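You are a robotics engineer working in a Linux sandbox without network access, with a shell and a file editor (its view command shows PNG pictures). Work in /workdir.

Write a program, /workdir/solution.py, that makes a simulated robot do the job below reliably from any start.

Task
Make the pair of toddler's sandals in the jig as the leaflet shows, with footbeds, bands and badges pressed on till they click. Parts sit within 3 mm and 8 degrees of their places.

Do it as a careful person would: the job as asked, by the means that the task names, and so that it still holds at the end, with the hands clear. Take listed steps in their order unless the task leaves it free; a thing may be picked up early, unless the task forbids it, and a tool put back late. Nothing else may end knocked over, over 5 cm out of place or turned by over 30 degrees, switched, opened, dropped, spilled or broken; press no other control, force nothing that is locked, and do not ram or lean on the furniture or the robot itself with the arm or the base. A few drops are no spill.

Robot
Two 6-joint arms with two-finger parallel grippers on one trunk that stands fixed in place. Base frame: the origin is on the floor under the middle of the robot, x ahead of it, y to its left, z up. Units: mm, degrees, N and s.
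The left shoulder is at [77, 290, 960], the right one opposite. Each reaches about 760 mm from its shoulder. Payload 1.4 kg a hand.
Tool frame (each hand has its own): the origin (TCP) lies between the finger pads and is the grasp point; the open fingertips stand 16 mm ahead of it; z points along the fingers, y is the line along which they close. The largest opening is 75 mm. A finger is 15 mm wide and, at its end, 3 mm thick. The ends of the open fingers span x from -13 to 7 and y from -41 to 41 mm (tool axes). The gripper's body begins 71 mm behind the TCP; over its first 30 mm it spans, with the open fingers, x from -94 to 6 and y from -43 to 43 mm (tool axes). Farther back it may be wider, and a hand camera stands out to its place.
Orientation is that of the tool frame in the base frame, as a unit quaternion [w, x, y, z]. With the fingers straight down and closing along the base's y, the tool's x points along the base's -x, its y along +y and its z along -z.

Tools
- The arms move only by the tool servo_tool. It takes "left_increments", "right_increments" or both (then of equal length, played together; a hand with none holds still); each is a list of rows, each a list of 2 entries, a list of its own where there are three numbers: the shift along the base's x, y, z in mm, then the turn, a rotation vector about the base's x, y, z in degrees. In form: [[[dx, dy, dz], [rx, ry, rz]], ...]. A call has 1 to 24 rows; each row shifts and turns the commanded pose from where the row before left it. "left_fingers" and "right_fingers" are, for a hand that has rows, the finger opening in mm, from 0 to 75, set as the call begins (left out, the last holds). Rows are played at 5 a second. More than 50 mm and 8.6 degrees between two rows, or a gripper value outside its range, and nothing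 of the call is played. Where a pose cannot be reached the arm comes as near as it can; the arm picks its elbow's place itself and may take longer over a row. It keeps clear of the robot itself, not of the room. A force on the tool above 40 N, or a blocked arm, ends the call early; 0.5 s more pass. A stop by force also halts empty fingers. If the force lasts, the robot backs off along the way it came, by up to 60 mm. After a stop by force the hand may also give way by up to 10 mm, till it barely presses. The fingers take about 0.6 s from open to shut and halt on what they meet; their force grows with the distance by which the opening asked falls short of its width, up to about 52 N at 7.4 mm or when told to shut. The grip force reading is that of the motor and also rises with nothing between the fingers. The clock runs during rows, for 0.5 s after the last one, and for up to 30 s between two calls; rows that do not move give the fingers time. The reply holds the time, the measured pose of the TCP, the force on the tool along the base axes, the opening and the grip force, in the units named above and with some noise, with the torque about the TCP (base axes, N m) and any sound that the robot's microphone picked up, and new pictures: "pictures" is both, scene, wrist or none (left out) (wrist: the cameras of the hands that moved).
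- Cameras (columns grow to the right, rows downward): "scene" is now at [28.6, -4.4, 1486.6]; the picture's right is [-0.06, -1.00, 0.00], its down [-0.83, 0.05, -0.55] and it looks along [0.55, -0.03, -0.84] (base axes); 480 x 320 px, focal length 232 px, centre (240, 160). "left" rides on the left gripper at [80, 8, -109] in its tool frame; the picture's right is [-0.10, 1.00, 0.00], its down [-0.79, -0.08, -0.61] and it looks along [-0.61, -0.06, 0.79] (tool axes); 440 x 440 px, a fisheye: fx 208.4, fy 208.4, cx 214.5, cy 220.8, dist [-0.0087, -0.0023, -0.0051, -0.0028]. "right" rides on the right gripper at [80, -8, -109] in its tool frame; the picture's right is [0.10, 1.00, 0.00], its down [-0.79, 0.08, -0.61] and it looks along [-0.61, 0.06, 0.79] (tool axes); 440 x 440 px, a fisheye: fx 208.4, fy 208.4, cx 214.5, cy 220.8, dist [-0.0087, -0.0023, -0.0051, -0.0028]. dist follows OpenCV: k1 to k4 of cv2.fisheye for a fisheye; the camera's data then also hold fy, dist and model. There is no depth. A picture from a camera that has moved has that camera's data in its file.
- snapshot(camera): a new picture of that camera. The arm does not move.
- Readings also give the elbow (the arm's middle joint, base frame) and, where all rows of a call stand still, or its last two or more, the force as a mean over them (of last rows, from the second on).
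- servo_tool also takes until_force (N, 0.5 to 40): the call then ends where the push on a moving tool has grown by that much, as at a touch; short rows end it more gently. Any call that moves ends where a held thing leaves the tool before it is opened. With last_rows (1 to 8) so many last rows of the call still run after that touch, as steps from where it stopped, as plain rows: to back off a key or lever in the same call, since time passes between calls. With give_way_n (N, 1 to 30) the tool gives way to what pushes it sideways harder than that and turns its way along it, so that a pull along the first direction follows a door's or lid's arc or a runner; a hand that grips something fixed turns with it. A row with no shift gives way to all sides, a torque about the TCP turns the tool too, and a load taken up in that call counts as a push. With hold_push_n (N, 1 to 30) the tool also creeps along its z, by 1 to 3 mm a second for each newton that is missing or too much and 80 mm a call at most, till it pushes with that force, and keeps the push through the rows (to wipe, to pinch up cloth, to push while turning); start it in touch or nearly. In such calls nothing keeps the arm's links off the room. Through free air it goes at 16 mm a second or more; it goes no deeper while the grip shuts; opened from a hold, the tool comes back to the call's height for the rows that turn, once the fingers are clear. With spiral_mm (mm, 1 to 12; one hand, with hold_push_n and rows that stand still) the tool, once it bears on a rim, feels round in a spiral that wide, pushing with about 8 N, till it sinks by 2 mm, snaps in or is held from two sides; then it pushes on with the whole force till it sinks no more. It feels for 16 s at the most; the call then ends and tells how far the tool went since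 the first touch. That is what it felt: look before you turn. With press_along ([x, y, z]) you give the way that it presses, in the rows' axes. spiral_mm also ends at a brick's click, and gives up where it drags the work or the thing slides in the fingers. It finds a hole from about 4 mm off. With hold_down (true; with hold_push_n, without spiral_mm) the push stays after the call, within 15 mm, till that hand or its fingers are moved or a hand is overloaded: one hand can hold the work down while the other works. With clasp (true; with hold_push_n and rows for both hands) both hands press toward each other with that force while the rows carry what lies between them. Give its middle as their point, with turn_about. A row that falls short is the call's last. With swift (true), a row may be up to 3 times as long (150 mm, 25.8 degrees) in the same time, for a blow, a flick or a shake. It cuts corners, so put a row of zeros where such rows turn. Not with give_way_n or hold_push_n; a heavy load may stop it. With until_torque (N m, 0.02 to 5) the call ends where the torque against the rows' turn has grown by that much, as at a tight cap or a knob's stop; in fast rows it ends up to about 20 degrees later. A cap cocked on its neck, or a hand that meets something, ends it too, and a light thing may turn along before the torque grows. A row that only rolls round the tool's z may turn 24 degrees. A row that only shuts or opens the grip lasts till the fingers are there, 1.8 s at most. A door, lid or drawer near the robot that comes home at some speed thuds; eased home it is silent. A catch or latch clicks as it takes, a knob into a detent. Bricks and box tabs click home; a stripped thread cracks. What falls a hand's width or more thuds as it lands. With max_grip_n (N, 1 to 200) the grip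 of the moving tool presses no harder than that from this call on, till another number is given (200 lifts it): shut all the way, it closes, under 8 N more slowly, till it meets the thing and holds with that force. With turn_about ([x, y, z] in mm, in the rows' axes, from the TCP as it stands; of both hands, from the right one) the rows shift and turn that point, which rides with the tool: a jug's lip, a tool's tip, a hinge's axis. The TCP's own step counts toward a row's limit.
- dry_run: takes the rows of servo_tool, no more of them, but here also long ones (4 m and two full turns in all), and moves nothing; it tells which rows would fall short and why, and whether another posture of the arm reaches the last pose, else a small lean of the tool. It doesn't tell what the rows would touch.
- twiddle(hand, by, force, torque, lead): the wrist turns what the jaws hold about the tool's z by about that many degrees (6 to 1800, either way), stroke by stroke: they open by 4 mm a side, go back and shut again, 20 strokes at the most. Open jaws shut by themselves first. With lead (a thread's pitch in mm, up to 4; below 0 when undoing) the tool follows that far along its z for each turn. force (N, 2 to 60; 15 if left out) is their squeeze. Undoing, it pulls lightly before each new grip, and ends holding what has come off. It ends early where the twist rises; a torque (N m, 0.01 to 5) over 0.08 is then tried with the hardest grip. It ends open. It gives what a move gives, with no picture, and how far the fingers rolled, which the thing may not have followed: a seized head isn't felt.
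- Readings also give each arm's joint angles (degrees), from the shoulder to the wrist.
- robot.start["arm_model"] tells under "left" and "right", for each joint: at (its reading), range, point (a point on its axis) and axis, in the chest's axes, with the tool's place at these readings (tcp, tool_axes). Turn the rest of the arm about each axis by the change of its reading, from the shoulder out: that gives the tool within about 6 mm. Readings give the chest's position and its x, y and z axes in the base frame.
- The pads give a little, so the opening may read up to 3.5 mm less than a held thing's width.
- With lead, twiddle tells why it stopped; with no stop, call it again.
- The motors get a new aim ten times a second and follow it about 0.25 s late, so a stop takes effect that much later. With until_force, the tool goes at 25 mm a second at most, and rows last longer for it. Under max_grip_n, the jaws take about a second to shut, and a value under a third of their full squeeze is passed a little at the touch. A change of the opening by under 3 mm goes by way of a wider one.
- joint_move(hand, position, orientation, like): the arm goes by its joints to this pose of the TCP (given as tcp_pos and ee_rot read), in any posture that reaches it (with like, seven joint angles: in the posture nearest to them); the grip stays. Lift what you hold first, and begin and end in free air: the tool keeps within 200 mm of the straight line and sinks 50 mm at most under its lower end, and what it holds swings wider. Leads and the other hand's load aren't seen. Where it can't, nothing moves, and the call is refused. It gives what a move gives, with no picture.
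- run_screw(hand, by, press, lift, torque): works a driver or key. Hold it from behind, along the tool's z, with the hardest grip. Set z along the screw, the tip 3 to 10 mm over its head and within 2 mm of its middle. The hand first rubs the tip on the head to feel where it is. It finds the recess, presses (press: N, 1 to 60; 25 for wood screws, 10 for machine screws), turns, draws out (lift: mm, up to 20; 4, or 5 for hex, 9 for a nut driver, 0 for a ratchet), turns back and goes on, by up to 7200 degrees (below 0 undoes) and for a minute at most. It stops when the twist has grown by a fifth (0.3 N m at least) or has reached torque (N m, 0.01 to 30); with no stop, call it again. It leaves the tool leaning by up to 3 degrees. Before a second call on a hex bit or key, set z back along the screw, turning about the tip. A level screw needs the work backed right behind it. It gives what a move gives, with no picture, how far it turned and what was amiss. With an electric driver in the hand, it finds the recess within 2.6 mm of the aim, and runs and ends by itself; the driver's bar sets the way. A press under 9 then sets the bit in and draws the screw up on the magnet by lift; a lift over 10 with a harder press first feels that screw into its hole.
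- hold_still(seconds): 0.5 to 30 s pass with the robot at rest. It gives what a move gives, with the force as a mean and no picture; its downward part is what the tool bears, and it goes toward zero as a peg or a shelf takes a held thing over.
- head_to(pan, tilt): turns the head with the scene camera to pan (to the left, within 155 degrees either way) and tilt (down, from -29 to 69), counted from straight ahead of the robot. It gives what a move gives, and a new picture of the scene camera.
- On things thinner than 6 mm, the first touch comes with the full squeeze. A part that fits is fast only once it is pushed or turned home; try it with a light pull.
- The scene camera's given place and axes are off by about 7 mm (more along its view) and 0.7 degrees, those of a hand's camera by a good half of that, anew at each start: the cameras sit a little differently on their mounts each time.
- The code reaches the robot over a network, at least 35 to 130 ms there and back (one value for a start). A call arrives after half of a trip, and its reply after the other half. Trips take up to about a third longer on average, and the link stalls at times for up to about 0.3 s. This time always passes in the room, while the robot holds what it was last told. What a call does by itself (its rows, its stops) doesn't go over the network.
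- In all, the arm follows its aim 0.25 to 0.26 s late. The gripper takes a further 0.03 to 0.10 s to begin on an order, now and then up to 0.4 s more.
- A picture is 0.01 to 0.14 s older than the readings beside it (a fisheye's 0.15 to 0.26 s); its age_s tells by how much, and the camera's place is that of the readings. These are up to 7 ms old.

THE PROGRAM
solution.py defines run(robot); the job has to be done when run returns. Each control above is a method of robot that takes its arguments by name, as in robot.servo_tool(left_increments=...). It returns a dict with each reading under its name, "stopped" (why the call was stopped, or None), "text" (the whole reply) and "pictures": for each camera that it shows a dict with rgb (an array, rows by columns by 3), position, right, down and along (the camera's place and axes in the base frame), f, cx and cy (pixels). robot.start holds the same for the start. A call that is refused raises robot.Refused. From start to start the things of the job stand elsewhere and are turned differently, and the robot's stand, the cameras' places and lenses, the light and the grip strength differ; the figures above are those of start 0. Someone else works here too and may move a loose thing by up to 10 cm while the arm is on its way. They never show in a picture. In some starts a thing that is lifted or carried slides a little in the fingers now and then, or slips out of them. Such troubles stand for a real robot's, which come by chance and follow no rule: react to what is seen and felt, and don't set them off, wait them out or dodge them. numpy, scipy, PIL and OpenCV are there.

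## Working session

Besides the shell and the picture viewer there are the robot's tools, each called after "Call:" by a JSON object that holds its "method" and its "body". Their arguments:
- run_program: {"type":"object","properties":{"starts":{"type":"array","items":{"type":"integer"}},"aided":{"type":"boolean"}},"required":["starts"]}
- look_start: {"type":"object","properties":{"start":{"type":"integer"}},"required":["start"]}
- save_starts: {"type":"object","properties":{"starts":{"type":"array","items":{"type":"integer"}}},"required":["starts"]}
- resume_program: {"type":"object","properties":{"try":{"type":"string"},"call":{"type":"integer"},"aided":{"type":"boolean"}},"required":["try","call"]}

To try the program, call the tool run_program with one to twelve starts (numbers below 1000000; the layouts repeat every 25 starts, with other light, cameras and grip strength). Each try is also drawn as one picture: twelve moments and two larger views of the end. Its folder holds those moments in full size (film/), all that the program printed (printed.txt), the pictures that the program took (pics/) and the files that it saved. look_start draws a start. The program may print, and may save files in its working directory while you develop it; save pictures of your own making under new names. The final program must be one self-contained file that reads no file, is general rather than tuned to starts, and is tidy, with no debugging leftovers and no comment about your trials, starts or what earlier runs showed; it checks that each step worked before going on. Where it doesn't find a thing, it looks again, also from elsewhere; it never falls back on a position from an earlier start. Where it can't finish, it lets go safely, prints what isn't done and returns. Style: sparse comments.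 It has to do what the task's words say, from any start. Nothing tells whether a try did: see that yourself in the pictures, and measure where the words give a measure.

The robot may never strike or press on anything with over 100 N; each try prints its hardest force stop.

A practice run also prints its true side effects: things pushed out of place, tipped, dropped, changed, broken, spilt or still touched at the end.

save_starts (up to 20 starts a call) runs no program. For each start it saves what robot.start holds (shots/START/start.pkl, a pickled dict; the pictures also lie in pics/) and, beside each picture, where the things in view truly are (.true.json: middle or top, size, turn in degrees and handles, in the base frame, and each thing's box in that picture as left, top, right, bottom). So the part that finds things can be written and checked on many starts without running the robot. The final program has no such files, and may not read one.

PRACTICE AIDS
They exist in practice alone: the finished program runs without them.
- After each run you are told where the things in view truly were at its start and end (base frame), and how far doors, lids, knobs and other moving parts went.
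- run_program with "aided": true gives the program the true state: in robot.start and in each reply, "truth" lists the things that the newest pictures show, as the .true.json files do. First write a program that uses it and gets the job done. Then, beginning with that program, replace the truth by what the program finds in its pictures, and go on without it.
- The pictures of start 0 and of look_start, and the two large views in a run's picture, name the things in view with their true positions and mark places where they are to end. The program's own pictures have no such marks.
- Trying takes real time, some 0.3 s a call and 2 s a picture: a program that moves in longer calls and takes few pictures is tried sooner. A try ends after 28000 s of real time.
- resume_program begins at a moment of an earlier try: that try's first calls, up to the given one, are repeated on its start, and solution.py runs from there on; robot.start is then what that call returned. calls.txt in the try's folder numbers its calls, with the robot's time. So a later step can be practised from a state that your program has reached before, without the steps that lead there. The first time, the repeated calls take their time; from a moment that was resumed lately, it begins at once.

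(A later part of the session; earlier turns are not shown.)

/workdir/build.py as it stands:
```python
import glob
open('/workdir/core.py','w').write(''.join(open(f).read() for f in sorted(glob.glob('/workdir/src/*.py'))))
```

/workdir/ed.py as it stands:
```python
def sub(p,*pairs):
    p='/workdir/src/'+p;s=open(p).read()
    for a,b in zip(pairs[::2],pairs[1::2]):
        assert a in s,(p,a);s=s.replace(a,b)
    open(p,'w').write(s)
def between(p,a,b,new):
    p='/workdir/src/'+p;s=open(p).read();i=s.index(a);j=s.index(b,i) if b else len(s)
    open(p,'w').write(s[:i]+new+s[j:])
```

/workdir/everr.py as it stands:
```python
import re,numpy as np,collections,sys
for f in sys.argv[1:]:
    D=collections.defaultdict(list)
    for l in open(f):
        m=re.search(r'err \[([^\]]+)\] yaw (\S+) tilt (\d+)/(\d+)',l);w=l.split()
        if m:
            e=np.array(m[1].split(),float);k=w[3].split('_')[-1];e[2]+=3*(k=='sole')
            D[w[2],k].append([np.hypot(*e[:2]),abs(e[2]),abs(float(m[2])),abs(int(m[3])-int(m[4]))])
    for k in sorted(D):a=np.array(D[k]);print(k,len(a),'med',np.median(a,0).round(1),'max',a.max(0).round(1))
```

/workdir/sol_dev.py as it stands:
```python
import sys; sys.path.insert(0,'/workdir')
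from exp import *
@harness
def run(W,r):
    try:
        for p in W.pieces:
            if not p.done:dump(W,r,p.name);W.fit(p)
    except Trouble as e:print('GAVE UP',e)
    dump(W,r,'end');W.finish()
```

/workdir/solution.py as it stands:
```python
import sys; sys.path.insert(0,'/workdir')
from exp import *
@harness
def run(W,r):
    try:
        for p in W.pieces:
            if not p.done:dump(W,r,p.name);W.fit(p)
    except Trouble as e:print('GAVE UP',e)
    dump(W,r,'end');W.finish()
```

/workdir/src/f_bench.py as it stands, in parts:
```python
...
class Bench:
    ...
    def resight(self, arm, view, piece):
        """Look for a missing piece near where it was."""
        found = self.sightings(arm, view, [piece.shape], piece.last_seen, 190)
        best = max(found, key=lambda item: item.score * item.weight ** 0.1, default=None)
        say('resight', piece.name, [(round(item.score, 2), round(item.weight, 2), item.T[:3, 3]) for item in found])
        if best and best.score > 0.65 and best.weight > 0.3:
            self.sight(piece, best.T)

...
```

```bash
cd /workdir; python3 - <<'EOF'
from ed import *
sub('f_bench.py',"if best and best.score > 0.65 and best.weight > 0.3:","if best and best.score > 0.56 and best.weight > 0.3:")
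EOF
python3 build.py; export OMP_NUM_THREADS=1; (timeout 500 python3 plantest.py 0 1 2 3 4 5 6 7 8 9 10 11 12 > /tmp/p1.txt 2>&1 &  timeout 500 python3 plantest.py 13 14 15 16 17 18 19 20 21 22 23 24 > /tmp/p2.txt 2>&1; wait); cat /tmp/p1.txt /tmp/p2.txt | cut -c1-330; cp sol_dev.py solution.py
```

```text
0 11s worst 2s left sole: dragl(102,lean22) stagel12/64(534,175,60) l34 | left light module: l45 | left footbed: dragl(102,lean63) dragl(102,lean52) stagel34/64(512,236,80) l34 | left low band: l45
1 10s worst 4s left sole: stagel12/64(346,674,140) l12 | left light module: dragl(102,lean63) l40 | right high band: stager45/60(371,70,0) l12
2 7s worst 1s right sole: stager12/64(440,-184,100) r12 | right footbed: stager12/64(440,-224,100) r12
3 7s worst 2s left sole: stagel12/64(384,125,60) l12
4 5s worst 1s 
5 19s worst 11s left sole: dragl(132,lean45) stagel28/64(420,333,-100) l12 | left footbed: stagel20/64(442,286,80) l20
6 7s worst 1s right sole: stager12/64(434,-465,60) r12
7 17s worst 7s left sole: dragl(72,lean8) l-5 | right sole: stager12/64(452,-327,-80) r12 | left footbed: stagel12/64(414,125,60) l12 | left high band: stagel12/28(371,80,100) l12 | right high band: stager-24/60(451,-280,120) r12
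8 7s worst 2s left heel cushion: l49 | right footbed: stager20/64(500,-264,100) r12 | right low band: stager40/28(441,-250,60) r20 | left high band: stagel45/28(441,250,40) l28
9 10s worst 2s right sole: stager12/64(422,-334,80) r12 | left footbed: dragl(102,lean35) l12
10 9s worst 2s left sole: stagel12/64(420,213,-100) l12 | right footbed: dragr(102,lean45) r20
11 17s worst 11s left sole: stagel20/64(362,286,80) l12 | right sole: stager12/64(380,-214,100) r12 | right light module: r45 | right high band: stager49/28(441,-240,60) r20
12 8s worst 4s right sole: stager12/64(354,-445,60) r12
13 8s worst 2s left sole: stagel28/64(388,164,-120) l12 | left high band: stagel4/60(411,150,160) l20
14 12s worst 3s left sole: stagel20/64(478,114,-120) l12 | right sole: stager12/64(358,-506,-120) r12 | left low band: stagel12/28(361,60,80) r12 | left high band: stagel12/28(361,60,80) r12
15 5s worst 1s left high band: stagel12/28(411,150,20) l20
16 10s worst 4s left sole: dragl(102,lean8) l12
17 12s worst 3s left sole: stagel12/64(362,286,80) l12 | right sole: stager12/64(282,-167,-80) l12
18 10s worst 2s left sole: stagel12/64(424,125,60) l12 | right sole: stager12/64(402,-334,80) r12 | left heel cushion: l45 | right footbed: stager40/64(438,-406,-120) r12
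19 6s worst 1s 
20 6s worst 1s right footbed: stager28/64(450,-244,100) r12
21 14s worst 8s right sole: stager12/64(374,-136,-60) l20
22 6s worst 1s right sole: stager28/64(500,-254,100) r12
23 6s worst 1s left footbed: stagel20/64(452,236,80) l12
24 8s worst 3s right sole: dragr(132,lean22) stager12/64(472,-324,80) r20 | left light module: stagel12/30(451,310,0) l45 | left low band: l45 | left high band: stagel28/28(431,190,120) l34 | right high band: stager61/28(431,-190,140) r28
```

Call:
{"method": "run_program", "body": {"starts": [150,151,155,157,160,161,171,174,152,158,163,168], "aided": true}}

```text
start 150: the program ran to its end; ended at 915 s after 511 calls; force stops 1, the hardest at 45 N; side effects: none; picture: runs/025_start150/film.png
truly, at the start (base frame, mm): left sandal sole middle [569.0, 181.0, 752.0], turned 168.0 degrees; heel cushion middle [512.0, 305.0, 748.0], turned 174.0 degrees; squeaker middle [522.0, 436.0, 748.0], turned 86.0 degrees; light module middle [494.0, 354.0, 748.0], turned 108.0 degrees; right sandal sole middle [646.0, -227.0, 752.0], turned -88.0 degrees; heel cushion middle [618.0, -489.0, 748.0], turned 21.0 degrees; squeaker middle [480.0, -554.0, 748.0], turned -153.0 degrees; light module middle [494.0, -264.0, 748.0], turned -105.0 degrees; left sandal footbed middle [772.0, 322.0, 747.0], turned 175.0 degrees; orange low sandal band middle [415.0, 266.0, 763.0], turned -148.0 degrees; teal high sandal band middle [404.0, 137.0, 769.0], turned 52.0 degrees; yellow star badge middle [415.0, -81.0, 759.0], turned -90.0 degrees; right sandal footbed middle [639.0, -360.0, 747.0], turned -117.0 degrees; teal low sandal band middle [476.0, -439.0, 763.0], turned 18.0 degrees; orange high sandal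 band middle [405.0, -235.0, 769.0], turned 75.0 degrees; purple flower badge middle [415.0, -20.0, 759.0], turned -90.0 degrees
truly, at the end (base frame, mm): left sandal sole middle [592.0, 12.0, 764.0], turned -90.0 degrees; right sandal sole middle [591.0, -112.0, 764.0], turned -90.0 degrees; left sandal footbed middle [592.0, 12.0, 777.0], turned -91.0 degrees; orange low sandal band middle [626.0, 11.0, 796.0], turned -90.0 degrees; teal high sandal band middle [582.0, 12.0, 802.0], turned 90.0 degrees; yellow star badge middle [582.0, 11.0, 832.0], turned -93.0 degrees; right sandal footbed middle [591.0, -112.0, 777.0], turned -90.0 degrees; teal low sandal band middle [626.0, -112.0, 796.0], turned 90.0 degrees; orange high sandal band middle [582.0, -112.0, 802.0], turned 90.0 degrees; purple flower badge middle [582.0, -112.0, 832.0], turned -88.0 degrees; sealer handle middle [430.0, -600.0, 751.0], turned -90.0 degrees; timer module middle [427.0, -700.0, 757.0], turned -90.0 degrees

start 151: the program ran to its end; ended at 401 s after 245 calls; force stops 0; side effects: none; picture: runs/025_start151/film.png
truly, at the start (base frame, mm): left sandal sole middle [513.0, 429.0, 752.0], turned 102.0 degrees; heel cushion middle [443.0, 563.0, 748.0], turned 20.0 degrees; squeaker middle [637.0, 397.0, 748.0], turned -105.0 degrees; light module middle [679.0, 683.0, 748.0], turned 120.0 degrees; right sandal sole middle [504.0, 45.0, 752.0], turned -90.0 degrees; heel cushion middle [389.0, -223.0, 748.0], turned 87.0 degrees; squeaker middle [588.0, 118.0, 748.0], turned -4.0 degrees; light module middle [361.0, 35.0, 748.0], turned -86.0 degrees; left sandal footbed middle [600.0, 555.0, 747.0], turned -86.0 degrees; orange low sandal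 band middle [315.0, 561.0, 763.0], turned 150.0 degrees; teal high sandal band middle [293.0, 390.0, 769.0], turned -54.0 degrees; yellow star badge middle [315.0, 219.0, 759.0], turned -90.0 degrees; right sandal footbed middle [408.0, -87.0, 747.0], turned -102.0 degrees; teal low sandal band middle [325.0, 116.0, 763.0], turned -51.0 degrees; orange high sandal band middle [650.0, -54.0, 769.0], turned -56.0 degrees; purple flower badge middle [315.0, 280.0, 759.0], turned -90.0 degrees
truly, at the end (base frame, mm): left sandal sole middle [491.0, 312.0, 764.0], turned -90.0 degrees; heel cushion middle [449.0, 549.0, 748.0], turned 16.0 degrees; light module middle [541.0, 311.0, 778.0], turned 90.0 degrees; right sandal sole middle [492.0, 188.0, 764.0], turned -90.0 degrees; heel cushion middle [389.0, -223.0, 748.0], turned 87.0 degrees; squeaker middle [588.0, 118.0, 748.0], turned -4.0 degrees; light module middle [361.0, 35.0, 748.0], turned -86.0 degrees; left sandal footbed middle [392.0, 449.0, 747.0], turned -90.0 degrees; orange low sandal band middle [315.0, 561.0, 763.0], turned 150.0 degrees; teal high sandal band middle [293.0, 390.0, 769.0], turned -54.0 degrees; right sandal footbed middle [408.0, -87.0, 747.0], turned -102.0 degrees; teal low sandal band middle [325.0, 116.0, 763.0], turned -51.0 degrees; orange high sandal band middle [650.0, -54.0, 769.0], turned -56.0 degrees; spare sealer arm middle [300.0, -662.0, 776.0], turned -90.0 degrees; timer module middle [327.0, -400.0, 757.0], turned -90.0 degrees; insulating bar middle [390.0, -660.0, 765.0], turned -90.0 degrees

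start 155: the program ran to its end; ended at 862 s after 493 calls; force stops 0; side effects: none; picture: runs/025_start155/film.png
truly, at the start (base frame, mm): left sandal sole middle [735.0, 394.0, 752.0], turned 88.0 degrees; heel cushion middle [486.0, 382.0, 748.0], turned -8.0 degrees; squeaker middle [391.0, 232.0, 748.0], turned -13.0 degrees; light module middle [375.0, 400.0, 748.0], turned 103.0 degrees; right sandal sole middle [534.0, -196.0, 752.0], turned -87.0 degrees; heel cushion middle [364.0, -323.0, 748.0], turned 77.0 degrees; squeaker middle [368.0, -427.0, 748.0], turned -30.0 degrees; light module middle [336.0, -227.0, 748.0], turned -26.0 degrees; left sandal footbed middle [574.0, 271.0, 747.0], turned 96.0 degrees; orange low sandal band middle [376.0, 155.0, 763.0], turned 137.0 degrees; teal high sandal band middle [495.0, 160.0, 769.0], turned 115.0 degrees; yellow star badge middle [365.0, -31.0, 759.0], turned -90.0 degrees; right sandal footbed middle [600.0, -325.0, 747.0], turned -88.0 degrees; teal low sandal band middle [423.0, -446.0, 763.0], turned 110.0 degrees; orange high sandal band middle [573.0, -439.0, 769.0], turned -139.0 degrees; purple flower badge middle [365.0, 30.0, 759.0], turned -90.0 degrees
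truly, at the end (base frame, mm): left sandal sole middle [541.0, 61.0, 764.0], turned -90.0 degrees; right sandal sole middle [541.0, -62.0, 764.0], turned -90.0 degrees; left sandal footbed middle [541.0, 61.0, 777.0], turned -90.0 degrees; orange low sandal band middle [576.0, 61.0, 796.0], turned 90.0 degrees; teal high sandal band middle [532.0, 61.0, 802.0], turned 90.0 degrees; yellow star badge middle [532.0, 60.0, 832.0], turned -91.0 degrees; right sandal footbed middle [541.0, -62.0, 777.0], turned -90.0 degrees; teal low sandal band middle [576.0, -61.0, 796.0], turned 90.0 degrees; orange high sandal band middle [532.0, -62.0, 802.0], turned -90.0 degrees; sealer handle middle [380.0, -550.0, 751.0], turned -90.0 degrees; timer module middle [377.0, -650.0, 757.0], turned -90.0 degrees; clamp strip middle [540.0, -527.0, 753.0], turned 0.0 degrees; clamp strip middle [540.0, -575.0, 753.0], turned 0.0 degrees; glass cloth cover middle [540.0, -645.0, 749.0], turned 0.0 degrees

start 157: the program ran to its end; ended at 859 s after 501 calls; force stops 0; side effects: none; picture: runs/025_start157/film.png
truly, at the start (base frame, mm): left sandal sole middle [206.0, 135.0, 752.0], turned 8.0 degrees; heel cushion middle [255.0, 284.0, 748.0], turned -93.0 degrees; squeaker middle [416.0, 252.0, 748.0], turned -61.0 degrees; light module middle [344.0, 71.0, 748.0], turned -38.0 degrees; right sandal sole middle [345.0, -291.0, 752.0], turned 97.0 degrees; heel cushion middle [489.0, -499.0, 748.0], turned -88.0 degrees; squeaker middle [584.0, -438.0, 748.0], turned -9.0 degrees; light module middle [533.0, -353.0, 748.0], turned -83.0 degrees; left sandal footbed middle [388.0, 155.0, 747.0], turned 98.0 degrees; orange low sandal band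 middle [537.0, -57.0, 763.0], turned 83.0 degrees; teal high sandal band middle [240.0, 355.0, 769.0], turned 124.0 degrees; yellow star badge middle [215.0, -131.0, 759.0], turned -90.0 degrees; right sandal footbed middle [342.0, -428.0, 747.0], turned -84.0 degrees; teal low sandal band middle [223.0, -542.0, 763.0], turned 139.0 degrees; orange high sandal band middle [202.0, -267.0, 769.0], turned -59.0 degrees; purple flower badge middle [215.0, -70.0, 759.0], turned -90.0 degrees
truly, at the end (base frame, mm): left sandal sole middle [391.0, -39.0, 764.0], turned -90.0 degrees; right sandal sole middle [392.0, -161.0, 764.0], turned -90.0 degrees; left sandal footbed middle [391.0, -39.0, 777.0], turned -90.0 degrees; orange low sandal band middle [425.0, -39.0, 796.0], turned 90.0 degrees; teal high sandal band middle [381.0, -39.0, 802.0], turned 90.0 degrees; yellow star badge middle [215.0, -131.0, 759.0], turned -90.0 degrees; right sandal footbed middle [392.0, -161.0, 777.0], turned -90.0 degrees; teal low sandal band middle [426.0, -162.0, 796.0], turned -90.0 degrees; orange high sandal band middle [382.0, -161.0, 802.0], turned -90.0 degrees; purple flower badge middle [215.0, -70.0, 759.0], turned -90.0 degrees; sealer handle middle [230.0, -650.0, 751.0], turned -90.0 degrees; clamp strip middle [390.0, -627.0, 753.0], turned 0.0 degrees; timer module middle [227.0, -750.0, 757.0], turned -90.0 degrees; clamp strip middle [390.0, -675.0, 753.0], turned 0.0 degrees; glass cloth cover middle [390.0, -745.0, 749.0], turned 0.0 degrees

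start 160: the program ran to its end; ended at 766 s after 433 calls; force stops 0; side effects: none; picture: runs/025_start160/film.png
truly, at the start (base frame, mm): left sandal sole middle [444.0, 189.0, 752.0], turned 128.0 degrees; heel cushion middle [668.0, 391.0, 748.0], turned -151.0 degrees; squeaker middle [238.0, 163.0, 748.0], turned 78.0 degrees; light module middle [479.0, 413.0, 748.0], turned 55.0 degrees; right sandal sole middle [449.0, -226.0, 752.0], turned -105.0 degrees; heel cushion middle [294.0, -436.0, 748.0], turned -88.0 degrees; squeaker middle [255.0, -358.0, 748.0], turned 22.0 degrees; light module middle [310.0, -125.0, 748.0], turned 138.0 degrees; left sandal footbed middle [323.0, 404.0, 747.0], turned -83.0 degrees; orange low sandal band middle [311.0, 234.0, 763.0], turned -104.0 degrees; teal high sandal band middle [537.0, 358.0, 769.0], turned -113.0 degrees; yellow star badge middle [265.0, -31.0, 759.0], turned -90.0 degrees; right sandal footbed middle [672.0, -364.0, 747.0], turned -11.0 degrees; teal low sandal band middle [291.0, -260.0, 763.0], turned 135.0 degrees; orange high sandal band middle [372.0, -385.0, 769.0], turned -131.0 degrees; purple flower badge middle [265.0, 30.0, 759.0], turned -90.0 degrees
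truly, at the end (base frame, mm): left sandal sole middle [442.0, 62.0, 764.0], turned -90.0 degrees; right sandal sole middle [442.0, -62.0, 764.0], turned -90.0 degrees; left sandal footbed middle [442.0, 62.0, 777.0], turned -90.0 degrees; orange low sandal band middle [476.0, 62.0, 796.0], turned -90.0 degrees; teal high sandal band middle [432.0, 62.0, 802.0], turned -89.0 degrees; yellow star badge middle [432.0, 61.0, 832.0], turned -91.0 degrees; right sandal footbed middle [442.0, -62.0, 777.0], turned -90.0 degrees; teal low sandal band middle [476.0, -62.0, 796.0], turned 90.0 degrees; orange high sandal band middle [432.0, -62.0, 802.0], turned -90.0 degrees; purple flower badge middle [432.0, -62.0, 832.0], turned -89.0 degrees; sealer handle middle [280.0, -550.0, 751.0], turned -90.0 degrees; timer module middle [277.0, -650.0, 757.0], turned -90.0 degrees; clamp strip middle [440.0, -527.0, 753.0], turned 0.0 degrees; clamp strip middle [440.0, -575.0, 753.0], turned 0.0 degrees; glass cloth cover middle [440.0, -645.0, 749.0], turned 0.0 degrees

start 161: the program ran to its end; ended at 533 s after 316 calls; force stops 0; side effects: none; picture: runs/025_start161/film.png
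truly, at the start (base frame, mm): left sandal sole middle [577.0, 197.0, 752.0], turned 88.0 degrees; heel cushion middle [348.0, 77.0, 748.0], turned 175.0 degrees; squeaker middle [489.0, 403.0, 748.0], turned -141.0 degrees; light module middle [560.0, 447.0, 748.0], turned -83.0 degrees; right sandal sole middle [432.0, -189.0, 752.0], turned 103.0 degrees; heel cushion middle [417.0, -465.0, 748.0], turned -42.0 degrees; squeaker middle [553.0, -392.0, 748.0], turned -96.0 degrees; left sandal footbed middle [516.0, 315.0, 747.0], turned -88.0 degrees; orange low sandal band middle [349.0, 383.0, 763.0], turned -159.0 degrees; teal high sandal band middle [419.0, 201.0, 769.0], turned -67.0 degrees; yellow star badge middle [365.0, -31.0, 759.0], turned -90.0 degrees; right sandal footbed middle [533.0, -304.0, 747.0], turned -91.0 degrees; teal low sandal band middle [326.0, -329.0, 763.0], turned 81.0 degrees; orange high sandal band middle [717.0, -391.0, 769.0], turned -156.0 degrees; purple flower badge middle [365.0, 30.0, 759.0], turned -90.0 degrees
truly, at the end (base frame, mm): left sandal sole middle [542.0, 61.0, 764.0], turned -90.0 degrees; heel cushion middle [487.0, 61.0, 771.0], turned -154.0 degrees; squeaker middle [533.0, 60.0, 771.0], turned 172.0 degrees; light module middle [579.0, 61.0, 771.0], turned -90.0 degrees; right sandal sole middle [541.0, -62.0, 764.0], turned -90.0 degrees; heel cushion middle [417.0, -465.0, 748.0], turned -42.0 degrees; squeaker middle [553.0, -392.0, 748.0], turned -96.0 degrees; light module middle [581.0, -57.0, 778.0], turned 87.0 degrees; left sandal footbed middle [516.0, 315.0, 747.0], turned -88.0 degrees; orange low sandal band middle [349.0, 383.0, 763.0], turned -159.0 degrees; teal high sandal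 band middle [419.0, 201.0, 769.0], turned -67.0 degrees; yellow star badge middle [365.0, -31.0, 759.0], turned -90.0 degrees; right sandal footbed middle [533.0, -304.0, 747.0], turned -91.0 degrees; teal low sandal band middle [326.0, -329.0, 763.0], turned 81.0 degrees; orange high sandal band middle [717.0, -391.0, 769.0], turned -156.0 degrees; purple flower badge middle [365.0, 30.0, 759.0], turned -90.0 degrees

start 171: the program ran to its end; ended at 674 s after 377 calls; force stops 0; side effects: none; picture: runs/025_start171/film.png
truly, at the start (base frame, mm): left sandal sole middle [521.0, 233.0, 752.0], turned -92.0 degrees; heel cushion middle [585.0, 383.0, 748.0], turned -151.0 degrees; squeaker middle [590.0, 430.0, 748.0], turned 5.0 degrees; light module middle [358.0, 312.0, 748.0], turned 113.0 degrees; right sandal sole middle [514.0, -124.0, 752.0], turned 67.0 degrees; heel cushion middle [554.0, -436.0, 748.0], turned 78.0 degrees; squeaker middle [298.0, -87.0, 748.0], turned -119.0 degrees; light module middle [309.0, -241.0, 748.0], turned 54.0 degrees; left sandal footbed middle [474.0, 394.0, 747.0], turned -163.0 degrees; orange low sandal band middle [332.0, 143.0, 763.0], turned 66.0 degrees; teal high sandal band middle [313.0, 478.0, 769.0], turned 160.0 degrees; yellow star badge middle [315.0, 19.0, 759.0], turned -90.0 degrees; right sandal footbed middle [507.0, -280.0, 747.0], turned -88.0 degrees; teal low sandal band middle [346.0, -318.0, 763.0], turned 27.0 degrees; purple flower badge middle [315.0, 80.0, 759.0], turned -90.0 degrees; leaflet middle [757.0, 90.0, 873.0], turned -93.0 degrees
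truly, at the end (base frame, mm): left sandal sole middle [492.0, 111.0, 764.0], turned -90.0 degrees; right sandal sole middle [491.0, -12.0, 764.0], turned -90.0 degrees; left sandal footbed middle [492.0, 111.0, 777.0], turned -89.0 degrees; orange low sandal band middle [526.0, 112.0, 796.0], turned 90.0 degrees; teal high sandal band middle [482.0, 111.0, 802.0], turned 91.0 degrees; yellow star badge middle [315.0, 19.0, 759.0], turned -90.0 degrees; right sandal footbed middle [491.0, -12.0, 777.0], turned -90.0 degrees; teal low sandal band middle [526.0, -12.0, 796.0], turned 90.0 degrees; orange high sandal band middle [742.0, -185.0, 769.0], turned 55.0 degrees; purple flower badge middle [315.0, 80.0, 759.0], turned -90.0 degrees; sealer handle middle [330.0, -500.0, 751.0], turned -90.0 degrees; timer module middle [327.0, -600.0, 757.0], turned -90.0 degrees; clamp strip middle [490.0, -525.0, 753.0], turned 0.0 degrees; clamp strip middle [490.0, -477.0, 753.0], turned 0.0 degrees; glass cloth cover middle [490.0, -595.0, 749.0], turned 0.0 degrees; spare sealer arm middle [300.0, -862.0, 776.0], turned -90.0 degrees

start 174: the program ran to its end; ended at 864 s after 500 calls; force stops 0; side effects: none; picture: runs/025_start174/film.png
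truly, at the start (base frame, mm): left sandal sole middle [555.0, 141.0, 752.0], turned -81.0 degrees; heel cushion middle [768.0, 340.0, 748.0], turned 71.0 degrees; squeaker middle [486.0, 229.0, 748.0], turned -3.0 degrees; light module middle [449.0, 389.0, 748.0], turned -120.0 degrees; right sandal sole middle [621.0, -214.0, 752.0], turned 102.0 degrees; heel cushion middle [453.0, -452.0, 748.0], turned -1.0 degrees; squeaker middle [400.0, -330.0, 748.0], turned -119.0 degrees; light module middle [388.0, -475.0, 748.0], turned 144.0 degrees; left sandal footbed middle [606.0, 288.0, 747.0], turned -72.0 degrees; orange low sandal band middle [401.0, 197.0, 763.0], turned 111.0 degrees; teal high sandal band middle [574.0, 427.0, 769.0], turned -142.0 degrees; yellow star badge middle [415.0, -81.0, 759.0], turned -90.0 degrees; right sandal footbed middle [598.0, -417.0, 747.0], turned -164.0 degrees; teal low sandal band middle [407.0, -201.0, 763.0], turned -146.0 degrees; orange high sandal band middle [736.0, -431.0, 769.0], turned -44.0 degrees; purple flower badge middle [415.0, -20.0, 759.0], turned -90.0 degrees
truly, at the end (base frame, mm): left sandal sole middle [592.0, 12.0, 764.0], turned -90.0 degrees; right sandal sole middle [591.0, -111.0, 764.0], turned -90.0 degrees; left sandal footbed middle [592.0, 12.0, 777.0], turned -90.0 degrees; orange low sandal band middle [627.0, 12.0, 796.0], turned 90.0 degrees; teal high sandal band middle [583.0, 12.0, 802.0], turned -90.0 degrees; yellow star badge middle [583.0, 11.0, 832.0], turned -91.0 degrees; right sandal footbed middle [591.0, -111.0, 777.0], turned -90.0 degrees; teal low sandal band middle [626.0, -111.0, 796.0], turned -89.0 degrees; orange high sandal band middle [582.0, -111.0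, 802.0], turned -90.0 degrees; purple flower badge middle [582.0, -111.0, 832.0], turned -89.0 degrees; sealer handle middle [430.0, -600.0, 751.0], turned -90.0 degrees; timer module middle [427.0, -700.0, 757.0], turned -90.0 degrees; clamp strip middle [590.0, -577.0, 753.0], turned 0.0 degrees; clamp strip middle [590.0, -625.0, 753.0], turned 0.0 degrees

start 152: the program ran to its end; ended at 812 s after 453 calls; force stops 0; side effects: none; picture: runs/025_start152/film.png
truly, at the start (base frame, mm): left sandal sole middle [468.0, 232.0, 752.0], turned -85.0 degrees; heel cushion middle [548.0, 502.0, 748.0], turned -72.0 degrees; squeaker middle [259.0, 288.0, 748.0], turned -100.0 degrees; light module middle [433.0, 500.0, 748.0], turned -66.0 degrees; right sandal sole middle [502.0, -167.0, 752.0], turned 64.0 degrees; heel cushion middle [248.0, -322.0, 748.0], turned 178.0 degrees; squeaker middle [265.0, -123.0, 748.0], turned 127.0 degrees; light module middle [288.0, -74.0, 748.0], turned -94.0 degrees; left sandal footbed middle [442.0, 390.0, 747.0], turned -106.0 degrees; orange low sandal band middle [315.0, 498.0, 763.0], turned -176.0 degrees; teal high sandal band middle [243.0, 342.0, 769.0], turned -11.0 degrees; yellow star badge middle [265.0, 19.0, 759.0], turned -90.0 degrees; right sandal footbed middle [527.0, -328.0, 747.0], turned 113.0 degrees; teal low sandal band middle [282.0, 206.0, 763.0], turned 15.0 degrees; orange high sandal band middle [267.0, -387.0, 769.0], turned -153.0 degrees; purple flower badge middle [265.0, 80.0, 759.0], turned -90.0 degrees
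truly, at the end (base frame, mm): left sandal sole middle [442.0, 112.0, 764.0], turned -90.0 degrees; right sandal sole middle [441.0, -12.0, 764.0], turned -90.0 degrees; left sandal footbed middle [442.0, 112.0, 777.0], turned -89.0 degrees; orange low sandal band middle [476.0, 112.0, 796.0], turned 90.0 degrees; teal high sandal band middle [432.0, 112.0, 802.0], turned -90.0 degrees; yellow star badge middle [432.0, 111.0, 832.0], turned -90.0 degrees; right sandal footbed middle [441.0, -12.0, 777.0], turned -90.0 degrees; teal low sandal band middle [475.0, -12.0, 796.0], turned 90.0 degrees; orange high sandal band middle [431.0, -12.0, 802.0], turned -90.0 degrees; purple flower badge middle [431.0, -12.0, 832.0], turned -90.0 degrees; sealer handle middle [280.0, -500.0, 751.0], turned -90.0 degrees; timer module middle [277.0, -600.0, 757.0], turned -90.0 degrees; clamp strip middle [440.0, -525.0, 753.0], turned 0.0 degrees; clamp strip middle [440.0, -477.0, 753.0], turned 0.0 degrees; glass cloth cover middle [440.0, -595.0, 749.0], turned 0.0 degrees; spare sealer arm middle [250.0, -861.0, 776.0], turned -90.0 degrees

start 158: the program ran to its end; ended at 824 s after 493 calls; force stops 0; side effects: none; picture: runs/025_start158/film.png
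truly, at the start (base frame, mm): left sandal sole middle [532.0, 149.0, 752.0], turned -93.0 degrees; heel cushion middle [679.0, 67.0, 748.0], turned 138.0 degrees; squeaker middle [431.0, 276.0, 748.0], turned 59.0 degrees; light module middle [352.0, 311.0, 748.0], turned -22.0 degrees; right sandal sole middle [512.0, -229.0, 752.0], turned -89.0 degrees; heel cushion middle [387.0, -217.0, 748.0], turned 144.0 degrees; squeaker middle [341.0, -447.0, 748.0], turned -29.0 degrees; light module middle [508.0, -419.0, 748.0], turned 44.0 degrees; left sandal footbed middle [616.0, 279.0, 747.0], turned -115.0 degrees; orange low sandal band middle [392.0, 132.0, 763.0], turned -172.0 degrees; teal high sandal band middle [653.0, 409.0, 769.0], turned 66.0 degrees; yellow star badge middle [365.0, -81.0, 759.0], turned -90.0 degrees; right sandal footbed middle [569.0, -334.0, 747.0], turned 85.0 degrees; teal low sandal band middle [664.0, -512.0, 763.0], turned -178.0 degrees; orange high sandal band middle [409.0, -375.0, 769.0], turned -132.0 degrees; purple flower badge middle [365.0, -20.0, 759.0], turned -90.0 degrees
truly, at the end (base frame, mm): left sandal sole middle [542.0, 12.0, 764.0], turned -90.0 degrees; right sandal sole middle [541.0, -112.0, 764.0], turned -90.0 degrees; left sandal footbed middle [542.0, 12.0, 777.0], turned -90.0 degrees; orange low sandal band middle [576.0, 12.0, 796.0], turned -91.0 degrees; teal high sandal band middle [532.0, 12.0, 802.0], turned -91.0 degrees; yellow star badge middle [532.0, 11.0, 832.0], turned -90.0 degrees; right sandal footbed middle [541.0, -112.0, 777.0], turned -90.0 degrees; teal low sandal band middle [575.0, -112.0, 796.0], turned 90.0 degrees; orange high sandal band middle [531.0, -112.0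, 802.0], turned -90.0 degrees; purple flower badge middle [531.0, -112.0, 832.0], turned -90.0 degrees; sealer handle middle [380.0, -600.0, 751.0], turned -90.0 degrees; timer module middle [377.0, -700.0, 757.0], turned -90.0 degrees; clamp strip middle [540.0, -577.0, 753.0], turned 0.0 degrees; clamp strip middle [540.0, -625.0, 753.0], turned 0.0 degrees; glass cloth cover middle [540.0, -695.0, 749.0], turned 0.0 degrees

start 163: the program ran to its end; ended at 892 s after 514 calls; force stops 1, the hardest at 50 N; side effects: none; picture: runs/025_start163/film.png
truly, at the start (base frame, mm): left sandal sole middle [571.0, 123.0, 752.0], turned 84.0 degrees; heel cushion middle [407.0, 327.0, 748.0], turned 106.0 degrees; squeaker middle [425.0, 405.0, 748.0], turned -37.0 degrees; light module middle [302.0, 322.0, 748.0], turned -80.0 degrees; right sandal sole middle [560.0, -213.0, 752.0], turned -85.0 degrees; heel cushion middle [418.0, -411.0, 748.0], turned -23.0 degrees; squeaker middle [478.0, -407.0, 748.0], turned 33.0 degrees; light module middle [366.0, -414.0, 748.0], turned 32.0 degrees; left sandal footbed middle [574.0, 266.0, 747.0], turned -73.0 degrees; orange low sandal band middle [523.0, 375.0, 763.0], turned 164.0 degrees; teal high sandal band middle [275.0, 390.0, 769.0], turned -96.0 degrees; yellow star badge middle [315.0, -81.0, 759.0], turned -90.0 degrees; right sandal footbed middle [539.0, -325.0, 747.0], turned -84.0 degrees; teal low sandal band middle [301.0, -223.0, 763.0], turned -4.0 degrees; orange high sandal band middle [381.0, -334.0, 769.0], turned 66.0 degrees; purple flower badge middle [315.0, -20.0, 759.0], turned -90.0 degrees
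truly, at the end (base frame, mm): left sandal sole middle [492.0, 11.0, 764.0], turned -90.0 degrees; right sandal sole middle [514.0, -118.0, 770.0], turned -91.0 degrees; left sandal footbed middle [492.0, 11.0, 777.0], turned -90.0 degrees; orange low sandal band middle [526.0, 11.0, 796.0], turned 89.0 degrees; teal high sandal band middle [275.0, 390.0, 769.0], turned -96.0 degrees; right sandal footbed middle [513.0, -117.0, 783.0], turned -91.0 degrees; teal low sandal band middle [546.0, -117.0, 803.0], turned -91.0 degrees; orange high sandal band middle [381.0, -334.0, 769.0], turned 66.0 degrees; sealer handle middle [330.0, -600.0, 751.0], turned -90.0 degrees; timer module middle [327.0, -700.0, 757.0], turned -90.0 degrees; clamp strip middle [490.0, -577.0, 753.0], turned 0.0 degrees; clamp strip middle [490.0, -625.0, 753.0], turned 0.0 degrees; glass cloth cover middle [490.0, -695.0, 749.0], turned 0.0 degrees

start 168: the program ran to its end; ended at 912 s after 530 calls; force stops 0; side effects: none; picture: runs/025_start168/film.png
truly, at the start (base frame, mm): left sandal sole middle [467.0, 67.0, 752.0], turned 100.0 degrees; heel cushion middle [658.0, 145.0, 748.0], turned -65.0 degrees; squeaker middle [332.0, 111.0, 748.0], turned 70.0 degrees; light module middle [633.0, 342.0, 748.0], turned -71.0 degrees; right sandal sole middle [481.0, -310.0, 752.0], turned 92.0 degrees; heel cushion middle [466.0, -430.0, 748.0], turned 0.0 degrees; squeaker middle [350.0, -447.0, 748.0], turned 83.0 degrees; light module middle [318.0, -366.0, 748.0], turned 29.0 degrees; left sandal footbed middle [470.0, 249.0, 747.0], turned -75.0 degrees; orange low sandal band middle [347.0, 381.0, 763.0], turned -177.0 degrees; teal high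 sandal band middle [295.0, 260.0, 769.0], turned 99.0 degrees; yellow star badge middle [265.0, -131.0, 759.0], turned -90.0 degrees; right sandal footbed middle [646.0, -444.0, 747.0], turned 76.0 degrees; teal low sandal band middle [289.0, -230.0, 763.0], turned 58.0 degrees; orange high sandal band middle [237.0, -350.0, 769.0], turned -12.0 degrees; purple flower badge middle [265.0, -70.0, 759.0], turned -90.0 degrees
truly, at the end (base frame, mm): left sandal sole middle [442.0, -39.0, 764.0], turned -90.0 degrees; right sandal sole middle [442.0, -162.0, 764.0], turned -90.0 degrees; left sandal footbed middle [442.0, -39.0, 777.0], turned -89.0 degrees; orange low sandal band middle [476.0, -39.0, 796.0], turned 91.0 degrees; teal high sandal band middle [432.0, -39.0, 802.0], turned 91.0 degrees; yellow star badge middle [265.0, -131.0, 759.0], turned -90.0 degrees; right sandal footbed middle [442.0, -162.0, 777.0], turned -90.0 degrees; teal low sandal band middle [476.0, -162.0, 796.0], turned 90.0 degrees; orange high sandal band middle [237.0, -350.0, 769.0], turned -12.0 degrees; purple flower badge middle [265.0, -70.0, 759.0], turned -90.0 degrees; sealer handle middle [280.0, -650.0, 751.0], turned -90.0 degrees; clamp strip middle [440.0, -627.0, 753.0], turned 0.0 degrees; timer module middle [277.0, -750.0, 757.0], turned -90.0 degrees; clamp strip middle [440.0, -675.0, 753.0], turned 0.0 degrees; glass cloth cover middle [440.0, -745.0, 749.0], turned 0.0 degrees
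```

```bash
cd /workdir; cat > lg.sh <<'EOF'
# lg.sh run_start [tail] : condensed log
grep -v -E "^(watch|refit|confirm|survey|apart|touch|grip|inspect|   #.*force$|   near|   miss|resight)" runs/${1/_/_start}/out.txt | cut -c1-${3:-150} | uniq -c | tail -${2:-12}
EOF
for s in 151 157 161 171 163 168; do echo "=== $s"; bash lg.sh 025_$s 14; done; grep -c "" runs/025_start*/out.txt | head -0; for s in 150 155 160 174 152 158; do echo "=== $s"; bash lg.sh 025_$s 200 | grep -v -E "checkpoint|plan|snap|began" ; done
```

```text
=== 151
      2 the left light module is not where it was
      1 plan left light module left 12 30 5 False
      3 the left light module is not where it was
      1 plan left light module left 12 30 5 False
      2 the left light module is not where it was
      1 plan left light module left 12 30 5 False
      3 the left light module is not where it was
      1 plan left light module left 12 30 5 False
      3 the left light module is not where it was
      1 plan left light module left 12 30 5 False
      1 the left light module is not where it was
      1 GAVE UP that step keeps failing
      1 == checkpoint 242 end
      1 ended 00:53:44 cpu 53.241005153
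=== 157
      1 the left star badge is not where it was
      1 plan left star badge right 4 21 5 False
      1 the left star badge is not where it was
      1 plan left star badge right 4 21 5 False
      1 the left star badge is not where it was
      1 plan left star badge right 4 21 5 False
      1 the left star badge is not where it was
      1 plan left star badge right 4 21 5 False
      1 the left star badge is not where it was
      1 plan left star badge right 4 21 5 False
      1 the left star badge is not where it was
      1 GAVE UP that step keeps failing
      1 == checkpoint 498 end
      1 ended 01:00:13 cpu 76.277927789
=== 161
      1 plan left light module left 28 30 5 False
      1 == checkpoint 152 left squeaker
      1 plan left squeaker left 20 16 5 False
      1 == checkpoint 173 left heel cushion
      1 plan left heel cushion left 12 26 5 False
      1 == checkpoint 193 right light module
      1 plan right light module right 45 30 5 False
      1    # 217 the right tool went since the first touch: [-2.7, 0.9, -1.1]
      1 STUCK
      1 the right light module is not in its place
     17 the right light module is not where it was
      1 GAVE UP that step keeps failing
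      1 == checkpoint 313 end
      1 ended 00:55:34 cpu 58.252819544
=== 171
      1 plan left footbed left 12 64.5 5 False
      1 == checkpoint 259 right footbed
      1 plan right footbed right 12 64.5 5 False
      1 == checkpoint 278 left low band
      1 plan left low band left 20 69 5 False
      1 == checkpoint 296 right low band
      1 plan right low band right 20 69 5 False
      1 == checkpoint 317 left high band
      1 plan left high band left 12 60 5 False
      1 == checkpoint 338 right high band
     18 the right high band is out of reach
      1 GAVE UP that step keeps failing
      1 == checkpoint 375 end
      1 ended 00:57:02 cpu 59.362990385
=== 163
      1 the right low band is not where it was
      1 plan right low band right 20 69 5 False
      1 the right low band is not where it was
      1 plan right low band right 20 69 5 False
      1 the right low band is not where it was
      1 plan right low band right 20 69 5 False
      1 the right low band is not where it was
      1 plan right low band right 20 69 5 False
      1 the right low band is not where it was
      1 plan right low band right 20 69 5 False
      1 the right low band is not where it was
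      1 GAVE UP that step keeps failing
      1 == checkpoint 512 end
      1 ended 01:00:23 cpu 76.150326576
=== 168
      1    # 506 right hand out of reach, approached as far as the arm can: row 2 (row 2: the arm would meet the robot's body; short by 18.0 mm and 0.0 degree
      1 the fingers met something beside the right high band
      1 plan right high band right 12 60 5 False
      1    # 513 right hand out of reach, approached as far as the arm can: row 2 (row 2: the arm would meet the robot's body; short by 12.0 mm and 0.0 degree
      1 the fingers met something beside the right high band
      1 plan right high band right 12 60 5 False
      1    # 519 right hand out of reach, approached as far as the arm can: row 2 (row 2: the arm would meet the robot's body; short by 16.0 mm and 0.0 degree
      1 the fingers met something beside the right high band
      1 plan right high band right 12 60 5 False
      1    # 526 right hand out of reach, approached as far as the arm can: row 2 (row 2: the arm would meet the robot's body; short by 18.0 mm and 0.0 degree
      1 the fingers met something beside the right high band
      1 GAVE UP that step keeps failing
      1 == checkpoint 527 end
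      1 ended 00:59:58 cpu 65.687003731
=== 150
      1 drag left sole left [-96.46 -33.16   0.  ] [497.94 140.51 739.99] -138.06 [17.1  55.63 71.43 30.72 89.77  0.69]
      1 dragged [ 4.9 -0.7  1.9] 752.21
      1    # 73 stopped in row 3 (left hand): the force on the tool passed its limit at 45 N (the readings are from after the stop)
      1 the left arm met something
      1    # 184 the left tool went since the first touch: [-0.2, 0.1, -0.3]
      1 drag left footbed left [-98.99  24.61   0.  ] [683.97 331.48 739.97] -76.34 [ -1.76  92.2   30.69  -5.48  75.21 -96.46]
      1 dragged [ 3.9 -0.1 -1.6] 755.6
      1 drag left footbed left [-97.93 -28.53   0.  ] [646.74 325.14 739.99] -122.83 [ -2.77  77.95  56.63 -12.44 100.71  97.97]
      1 dragged [ 2.4 -0.1  0.4] 754.65
      1 drag left footbed left [-101.75    7.17    0.  ] [596.07 335.06 739.99] -111.69 [-1.19 75.48 42.05 17.21 85.68 -3.13]
      1 dragged [ 4.4 -0.3  0.3] 752.98
      1    # 480 heard: pop
      1 pressed left star badge [-0.8  0.6  1.5] 1
      1 ended 01:00:53 cpu 71.779738383
=== 155
      1 drag left sole left [-125.46  -41.04    0.  ] [624.78 368.9  739.97] -166.52 [-6.8  71.83 48.98 17.6  93.29 -3.48]
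      1 dragged [ 2.8  1.  -1.1] 752.33
      1    # 94 stopped in row 17 (right hand): the arm was blocked
      1 the right arm was stopped on its way: stopped in row 17 (right hand): the arm was blocked; the commanded pose is now the measured one
      1    # 122 the right tool went since the first touch: [-0.1, 0.3, -1.2]
      1 ended 00:59:59 cpu 76.551192871
=== 160
      1 the right light module has been moved
      1 drag right footbed right [-101.93    3.68    0.  ] [ 575.65 -347.67  739.99] 60.32 [-6.53 73.94 45.09 17.57 87.19 -6.28]
      1 dragged [ 2.7  0.2 -0.9] 752.53
      1    # 394 the left tool went since the first touch: [-0.3, 0.0, 0.1] stopped in row 1 (left hand): it sank and bears again, or is held from two sides
      1 pressed left star badge [-0.1  0.   2.3] 1
      1 the right flower badge needs another grasp
      1 ended 00:58:13 cpu 60.03290595
=== 174
      1 drag right sole right [-130.22  -21.58    0.  ] [ 480.44 -229.75  739.95] -170.83 [ 9.03 58.22 66.46 34.07 90.57 -2.54]
      1 dragged [3.1 0.8 1.2] 750.93
      1    # 156 the left tool went since the first touch: [-0.5, 0.3, -5.5] stopped in row 1 (left hand): it sank and bears again, or is held from two sides
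      1 the left squeaker has been moved
      1 drag left heel cushion left [-72.   0.   0.] [719.06 336.58 739.99] -0.0 [  2.03  86.5   32.43   8.9   95.56 -88.92]
      1 dragged [ 3.6  1.2 -1.2] 757.85
      1    # 217 the left tool went since the first touch: [-1.9, 0.7, -5.5] stopped in row 1 (left hand): it sank and bears again, or is held from two sides
      1 that is the right high band
      1    # 469 the left tool went since the first touch: [0.2, -0.3, -0.1] stopped in row 1 (left hand): it sank and bears again, or is held from two sides
      1    # 494 the right tool went since the first touch: [0.0, -0.2, -0.6] stopped in row 1 (right hand): it sank and bears again, or is held from two side
      1 ended 01:00:05 cpu 70.758050046
=== 152
      1 the left squeaker is not where it was
      1 the left squeaker is not where it was
      1 the left squeaker is not where it was
      1 ended 00:58:57 cpu 60.702778842
=== 158
      1    # 154 the left tool went since the first touch: [-1.9, 0.8, -4.9] stopped in row 1 (left hand): it sank and bears again, or is held from two sides
      1 the right high band is not in sight
      1 ended 00:59:19 cpu 64.510968315
```

```bash
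cd /workdir
awk '/checkpoint.*left light module/,0' runs/025_start151/out.txt | grep -v -E "^(survey|watch)" | cut -c1-200 | head -60; echo ======; awk '/checkpoint.*right light module/,0' runs/025_start161/out.txt | grep -v -E "^(survey)" | cut -c1-230 | head -42
```

```text
== checkpoint 114 left light module
confirm left light module 0.41 [699.21 693.38 747.72] tint 0.72994405
resight left light module [(np.float64(0.92), np.float64(2.69), array([712.69, 700.79, 739.7 ]))]
confirm left light module 0.78 [713.16 700.79 747.71] tint 0.9247982
drag left light module left [-30.78 -28.58   0.  ] [691.18 680.37 739.71] 22.88 [-34.39  86.43  41.84 -17.48  98.13  96.19]
confirm left light module 0.19 [711.76 699.42 747.71] tint 0.42879546
resight left light module [(np.float64(0.97), np.float64(5.53), array([699.89, 694.4 , 739.7 ]))]
confirm left light module 0.79 [699.51 691.82 747.71] tint 0.90534425
   # 121 stopped in row 4 (left hand): force
dragged [ 3.6  2.1 -1.1] 753.73
resight left light module [(np.float64(0.95), np.float64(1.78), array([672.29, 669.45, 739.7 ]))]
confirm left light module 0.9 [669.21 667.77 747.7 ] tint 0.95666176
plan left footbed left 20 64.5 5 (array([417.97, 457.1 , 740.  ]), np.float64(0.0))
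apart left footbed [(True, np.float64(0.983)), (False, np.float64(0.953))]
confirm left footbed 1.0 [621.28 565.88 746.99] tint 0.9762208
confirm left footbed 1.0 [621.98 566.26 747.  ] tint 0.97074103
grip 64.3 64.5 [ 0.05 -0.4   0.4  -0.08 -0.08 -0.03]
refit left footbed 1.0 (3.5, 0) [-3.13 -0.11 -1.47  0.   -0.16 -0.13]
   # 145 stopped in row 6 (left hand): force
   # 146 stopped in row 3 (left hand): force
plan left light module left 49 30 5 False
confirm left light module 0.9 [669.75 668.54 747.68] tint 0.9107945
confirm left light module 1.0 [669.71 668.64 747.68] tint 0.8843738
grip 28.8 30 [-1.73 -1.66 -0.49 -0.15  0.06 -0.33]
refit left light module 0.9 (7, 0) [-0.5   0.17 -0.48  0.04 -0.1   0.06]
refit left light module 0.92 None [-0.5   0.17 -0.48  0.04 -0.1   0.06]
   near [ 0.19 -0.4   8.97 -0.03 -0.04 -0.31]
   # 162 stopped in row 7 (left hand): force
refit left light module 0.9 (-7, 0) [ 4.91  0.21  3.92  0.11 -0.06  0.04]
   miss [ 8.66 -0.41  0.99 -0.04 -2.23 -0.35] 1.42 [ 0.9 -0.4  0.1] 0
refit left light module 0.45 (3.5, 0) [ 0.05 -0.21  4.97 -0.17  0.02 -3.95]
inspect left light module 0.45 5.19 [ 0.06 -0.22  4.97 -0.17  0.02 -3.95]
the left light module is not in its place
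resight left light module [(np.float64(0.79), np.float64(1.2), array([576.41, 322.41, 739.7 ]))]
confirm left light module 0 [576.41 322.41 747.7 ] tint 0.0
resight left light module [(np.float64(0.65), np.float64(3.18), array([575.22, 318.4 , 739.7 ]))]
confirm left light module 0 [575.22 318.4  747.7 ] tint 0.0
the left light module is not where it was
resight left light module [(np.float64(0.82), np.float64(1.58), array([549.32, 319.34, 739.7 ]))]
plan left light module left 12 30 5 False
confirm left light module 0 [549.32 319.34 747.7 ] tint 0.0
resight left light module [(np.float64(0.75), np.float64(3.06), array([586.11, 319.34, 739.7 ]))]
confirm left light module 0 [586.11 319.34 747.7 ] tint 0.0
the left light module is not where it was
resight left light module [(np.float64(0.62), np.float64(1.34), array([621.39, 321.75, 739.7 ]))]
confirm left light module 0.08 [615.16 318.54 747.7 ] tint 0.0
resight left light module [(np.float64(0.66), np.float64(3.83), array([570.51, 318.51, 739.7 ]))]
confirm left light module 0 [570.51 318.51 747.7 ] tint 0.0
the left light module is not where it was
resight left light module [(np.float64(0.88), np.float64(1.63), array([542.62, 316.15, 739.7 ]))]
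plan left light module left 12 30 5 False
confirm left light module 0 [542.62 316.15 747.7 ] tint 0.0
resight left light module [(np.float64(0.74), np.float64(3.27), array([568.53, 320.33, 739.7 ]))]
confirm left light module 0 [568.53 320.33 747.7 ] tint 0.0
the left light module is not where it was
resight left light module [(np.float64(0.73), np.float64(1.49), array([576.03, 320.65, 739.7 ]))]
confirm left light module 0 [576.03 320.65 747.7 ] tint 0.0
resight left light module [(np.float64(0.64), np.float64(3.17), array([585.54, 317.46, 739.7 ]))]
confirm left light module 0 [585.54 317.46 747.7 ] tint 0.0
the left light module is not where it was
======
== checkpoint 193 right light module
plan right light module right 45 30 5 False
confirm right light module 0.87 [ 742.69 -326.3   747.7 ] tint 0.90908086
   # 198 stopped in row 3 (right hand): force
   # 199 stopped in row 17 (right hand): force
   # 200 stopped in row 6 (right hand): force
touch -1.14
confirm right light module 0.98 [ 744.95 -325.79  747.69] tint 0.9324308
grip 28.8 30 [ 2.08 -0.19  3.54 -0.04 -0.4   0.02]
refit right light module 0.96 None [-0.94 -0.1  -0.67  0.03  0.1  -0.15]
watch {'jig': 0.98, 'rim': 0.85, 'left sole': 0.87, 'right sole': 0.96} [ 0.49  0.3  -0.99 -0.09 -0.07  0.11]
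refit right light module 0.96 None [-0.94 -0.1  -0.67  0.03  0.1  -0.15]
watch {'jig': 1.0, 'rim': 0.71, 'left sole': 0.82, 'right sole': 0.92} [ 0.86  0.4  -0.38 -0.15 -0.09  0.08]
   near [ 0.57  0.2  10.45  0.17 -0.22 -0.05]
   # 214 stopped in row 7 (right hand): force
   # 215 stopped in row 4 (right hand): force
refit right light module 0.88 None [-0.94 -0.1  -0.67  0.03  0.1  -0.15]
watch {'jig': 0.89, 'rim': 0.28, 'left sole': 0.82, 'right sole': 0.85} [ 0.23  0.95 -0.43 -0.17 -0.05  0.19]
   miss [ 0.69  0.48  4.19  0.2  -0.56 -0.04] 4.34 [0.4 1.1 1. ] 0
   # 217 the right tool went since the first touch: [-2.7, 0.9, -1.1]
refit right light module 1.0 None [-0.95 -0.1  -0.67  0.03  0.1  -0.15]
watch {'jig': np.float64(0.0), 'rim': 0.27, 'left sole': 0.79, 'right sole': 0.1} [ 0.85 -0.13  0.67  0.01 -0.33  0.19]
   miss [-1.38  3.04  3.3  -0.03 -7.83 -2.52] 4.8 [-2.  -5.1  9.5] 0
refit right light module 0.91 (0, 0) [-2.95  0.05 -2.34  0.55  0.13 -0.94]
watch {'jig': np.float64(0.0), 'rim': np.float64(0.0), 'left sole': 0.76, 'right sole': 0.09} [ 1.81 -0.88 -0.77 -0.31 -0.3   0.21]
STUCK
   # 223 stopped in row 10 (right hand): force
   # 224 stopped in row 7 (right hand): force
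watch {'jig': 1.0, 'rim': 0.58, 'left sole': 0.83, 'right sole': 0.9} [ 1.76 -1.14 -1.48 -0.32 -0.06  0.03]
refit right light module 0.38 (-3.5, 0) [-0.08 -0.03 -5.69  0.03 -0.01  0.93]
inspect right light module 0.38 5.71 [-0.09 -0.03 -5.69  0.03 -0.01  0.93]
the right light module is not in its place
resight right light module [(np.float64(0.75), np.float64(1.26), array([620.19, -40.27, 739.7 ]))]
confirm right light module 0 [620.19 -40.27 747.7 ] tint 0.0
resight right light module [(np.float64(0.63), np.float64(3.3), array([619.42, -38.29, 739.7 ]))]
confirm right light module 0 [619.42 -38.29 747.7 ] tint 0.0
the right light module is not where it was
resight right light module [(np.float64(0.73), np.float64(1.61), array([613.76, -42.72, 739.7 ]))]
confirm right light module 0 [613.76 -42.72 747.7 ] tint 0.0
resight right light module [(np.float64(0.61), np.float64(3.14), array([623.37, -38.78, 739.7 ]))]
confirm right light module 0 [623.37 -38.78 747.7 ] tint 0.0
the right light module is not where it was
```

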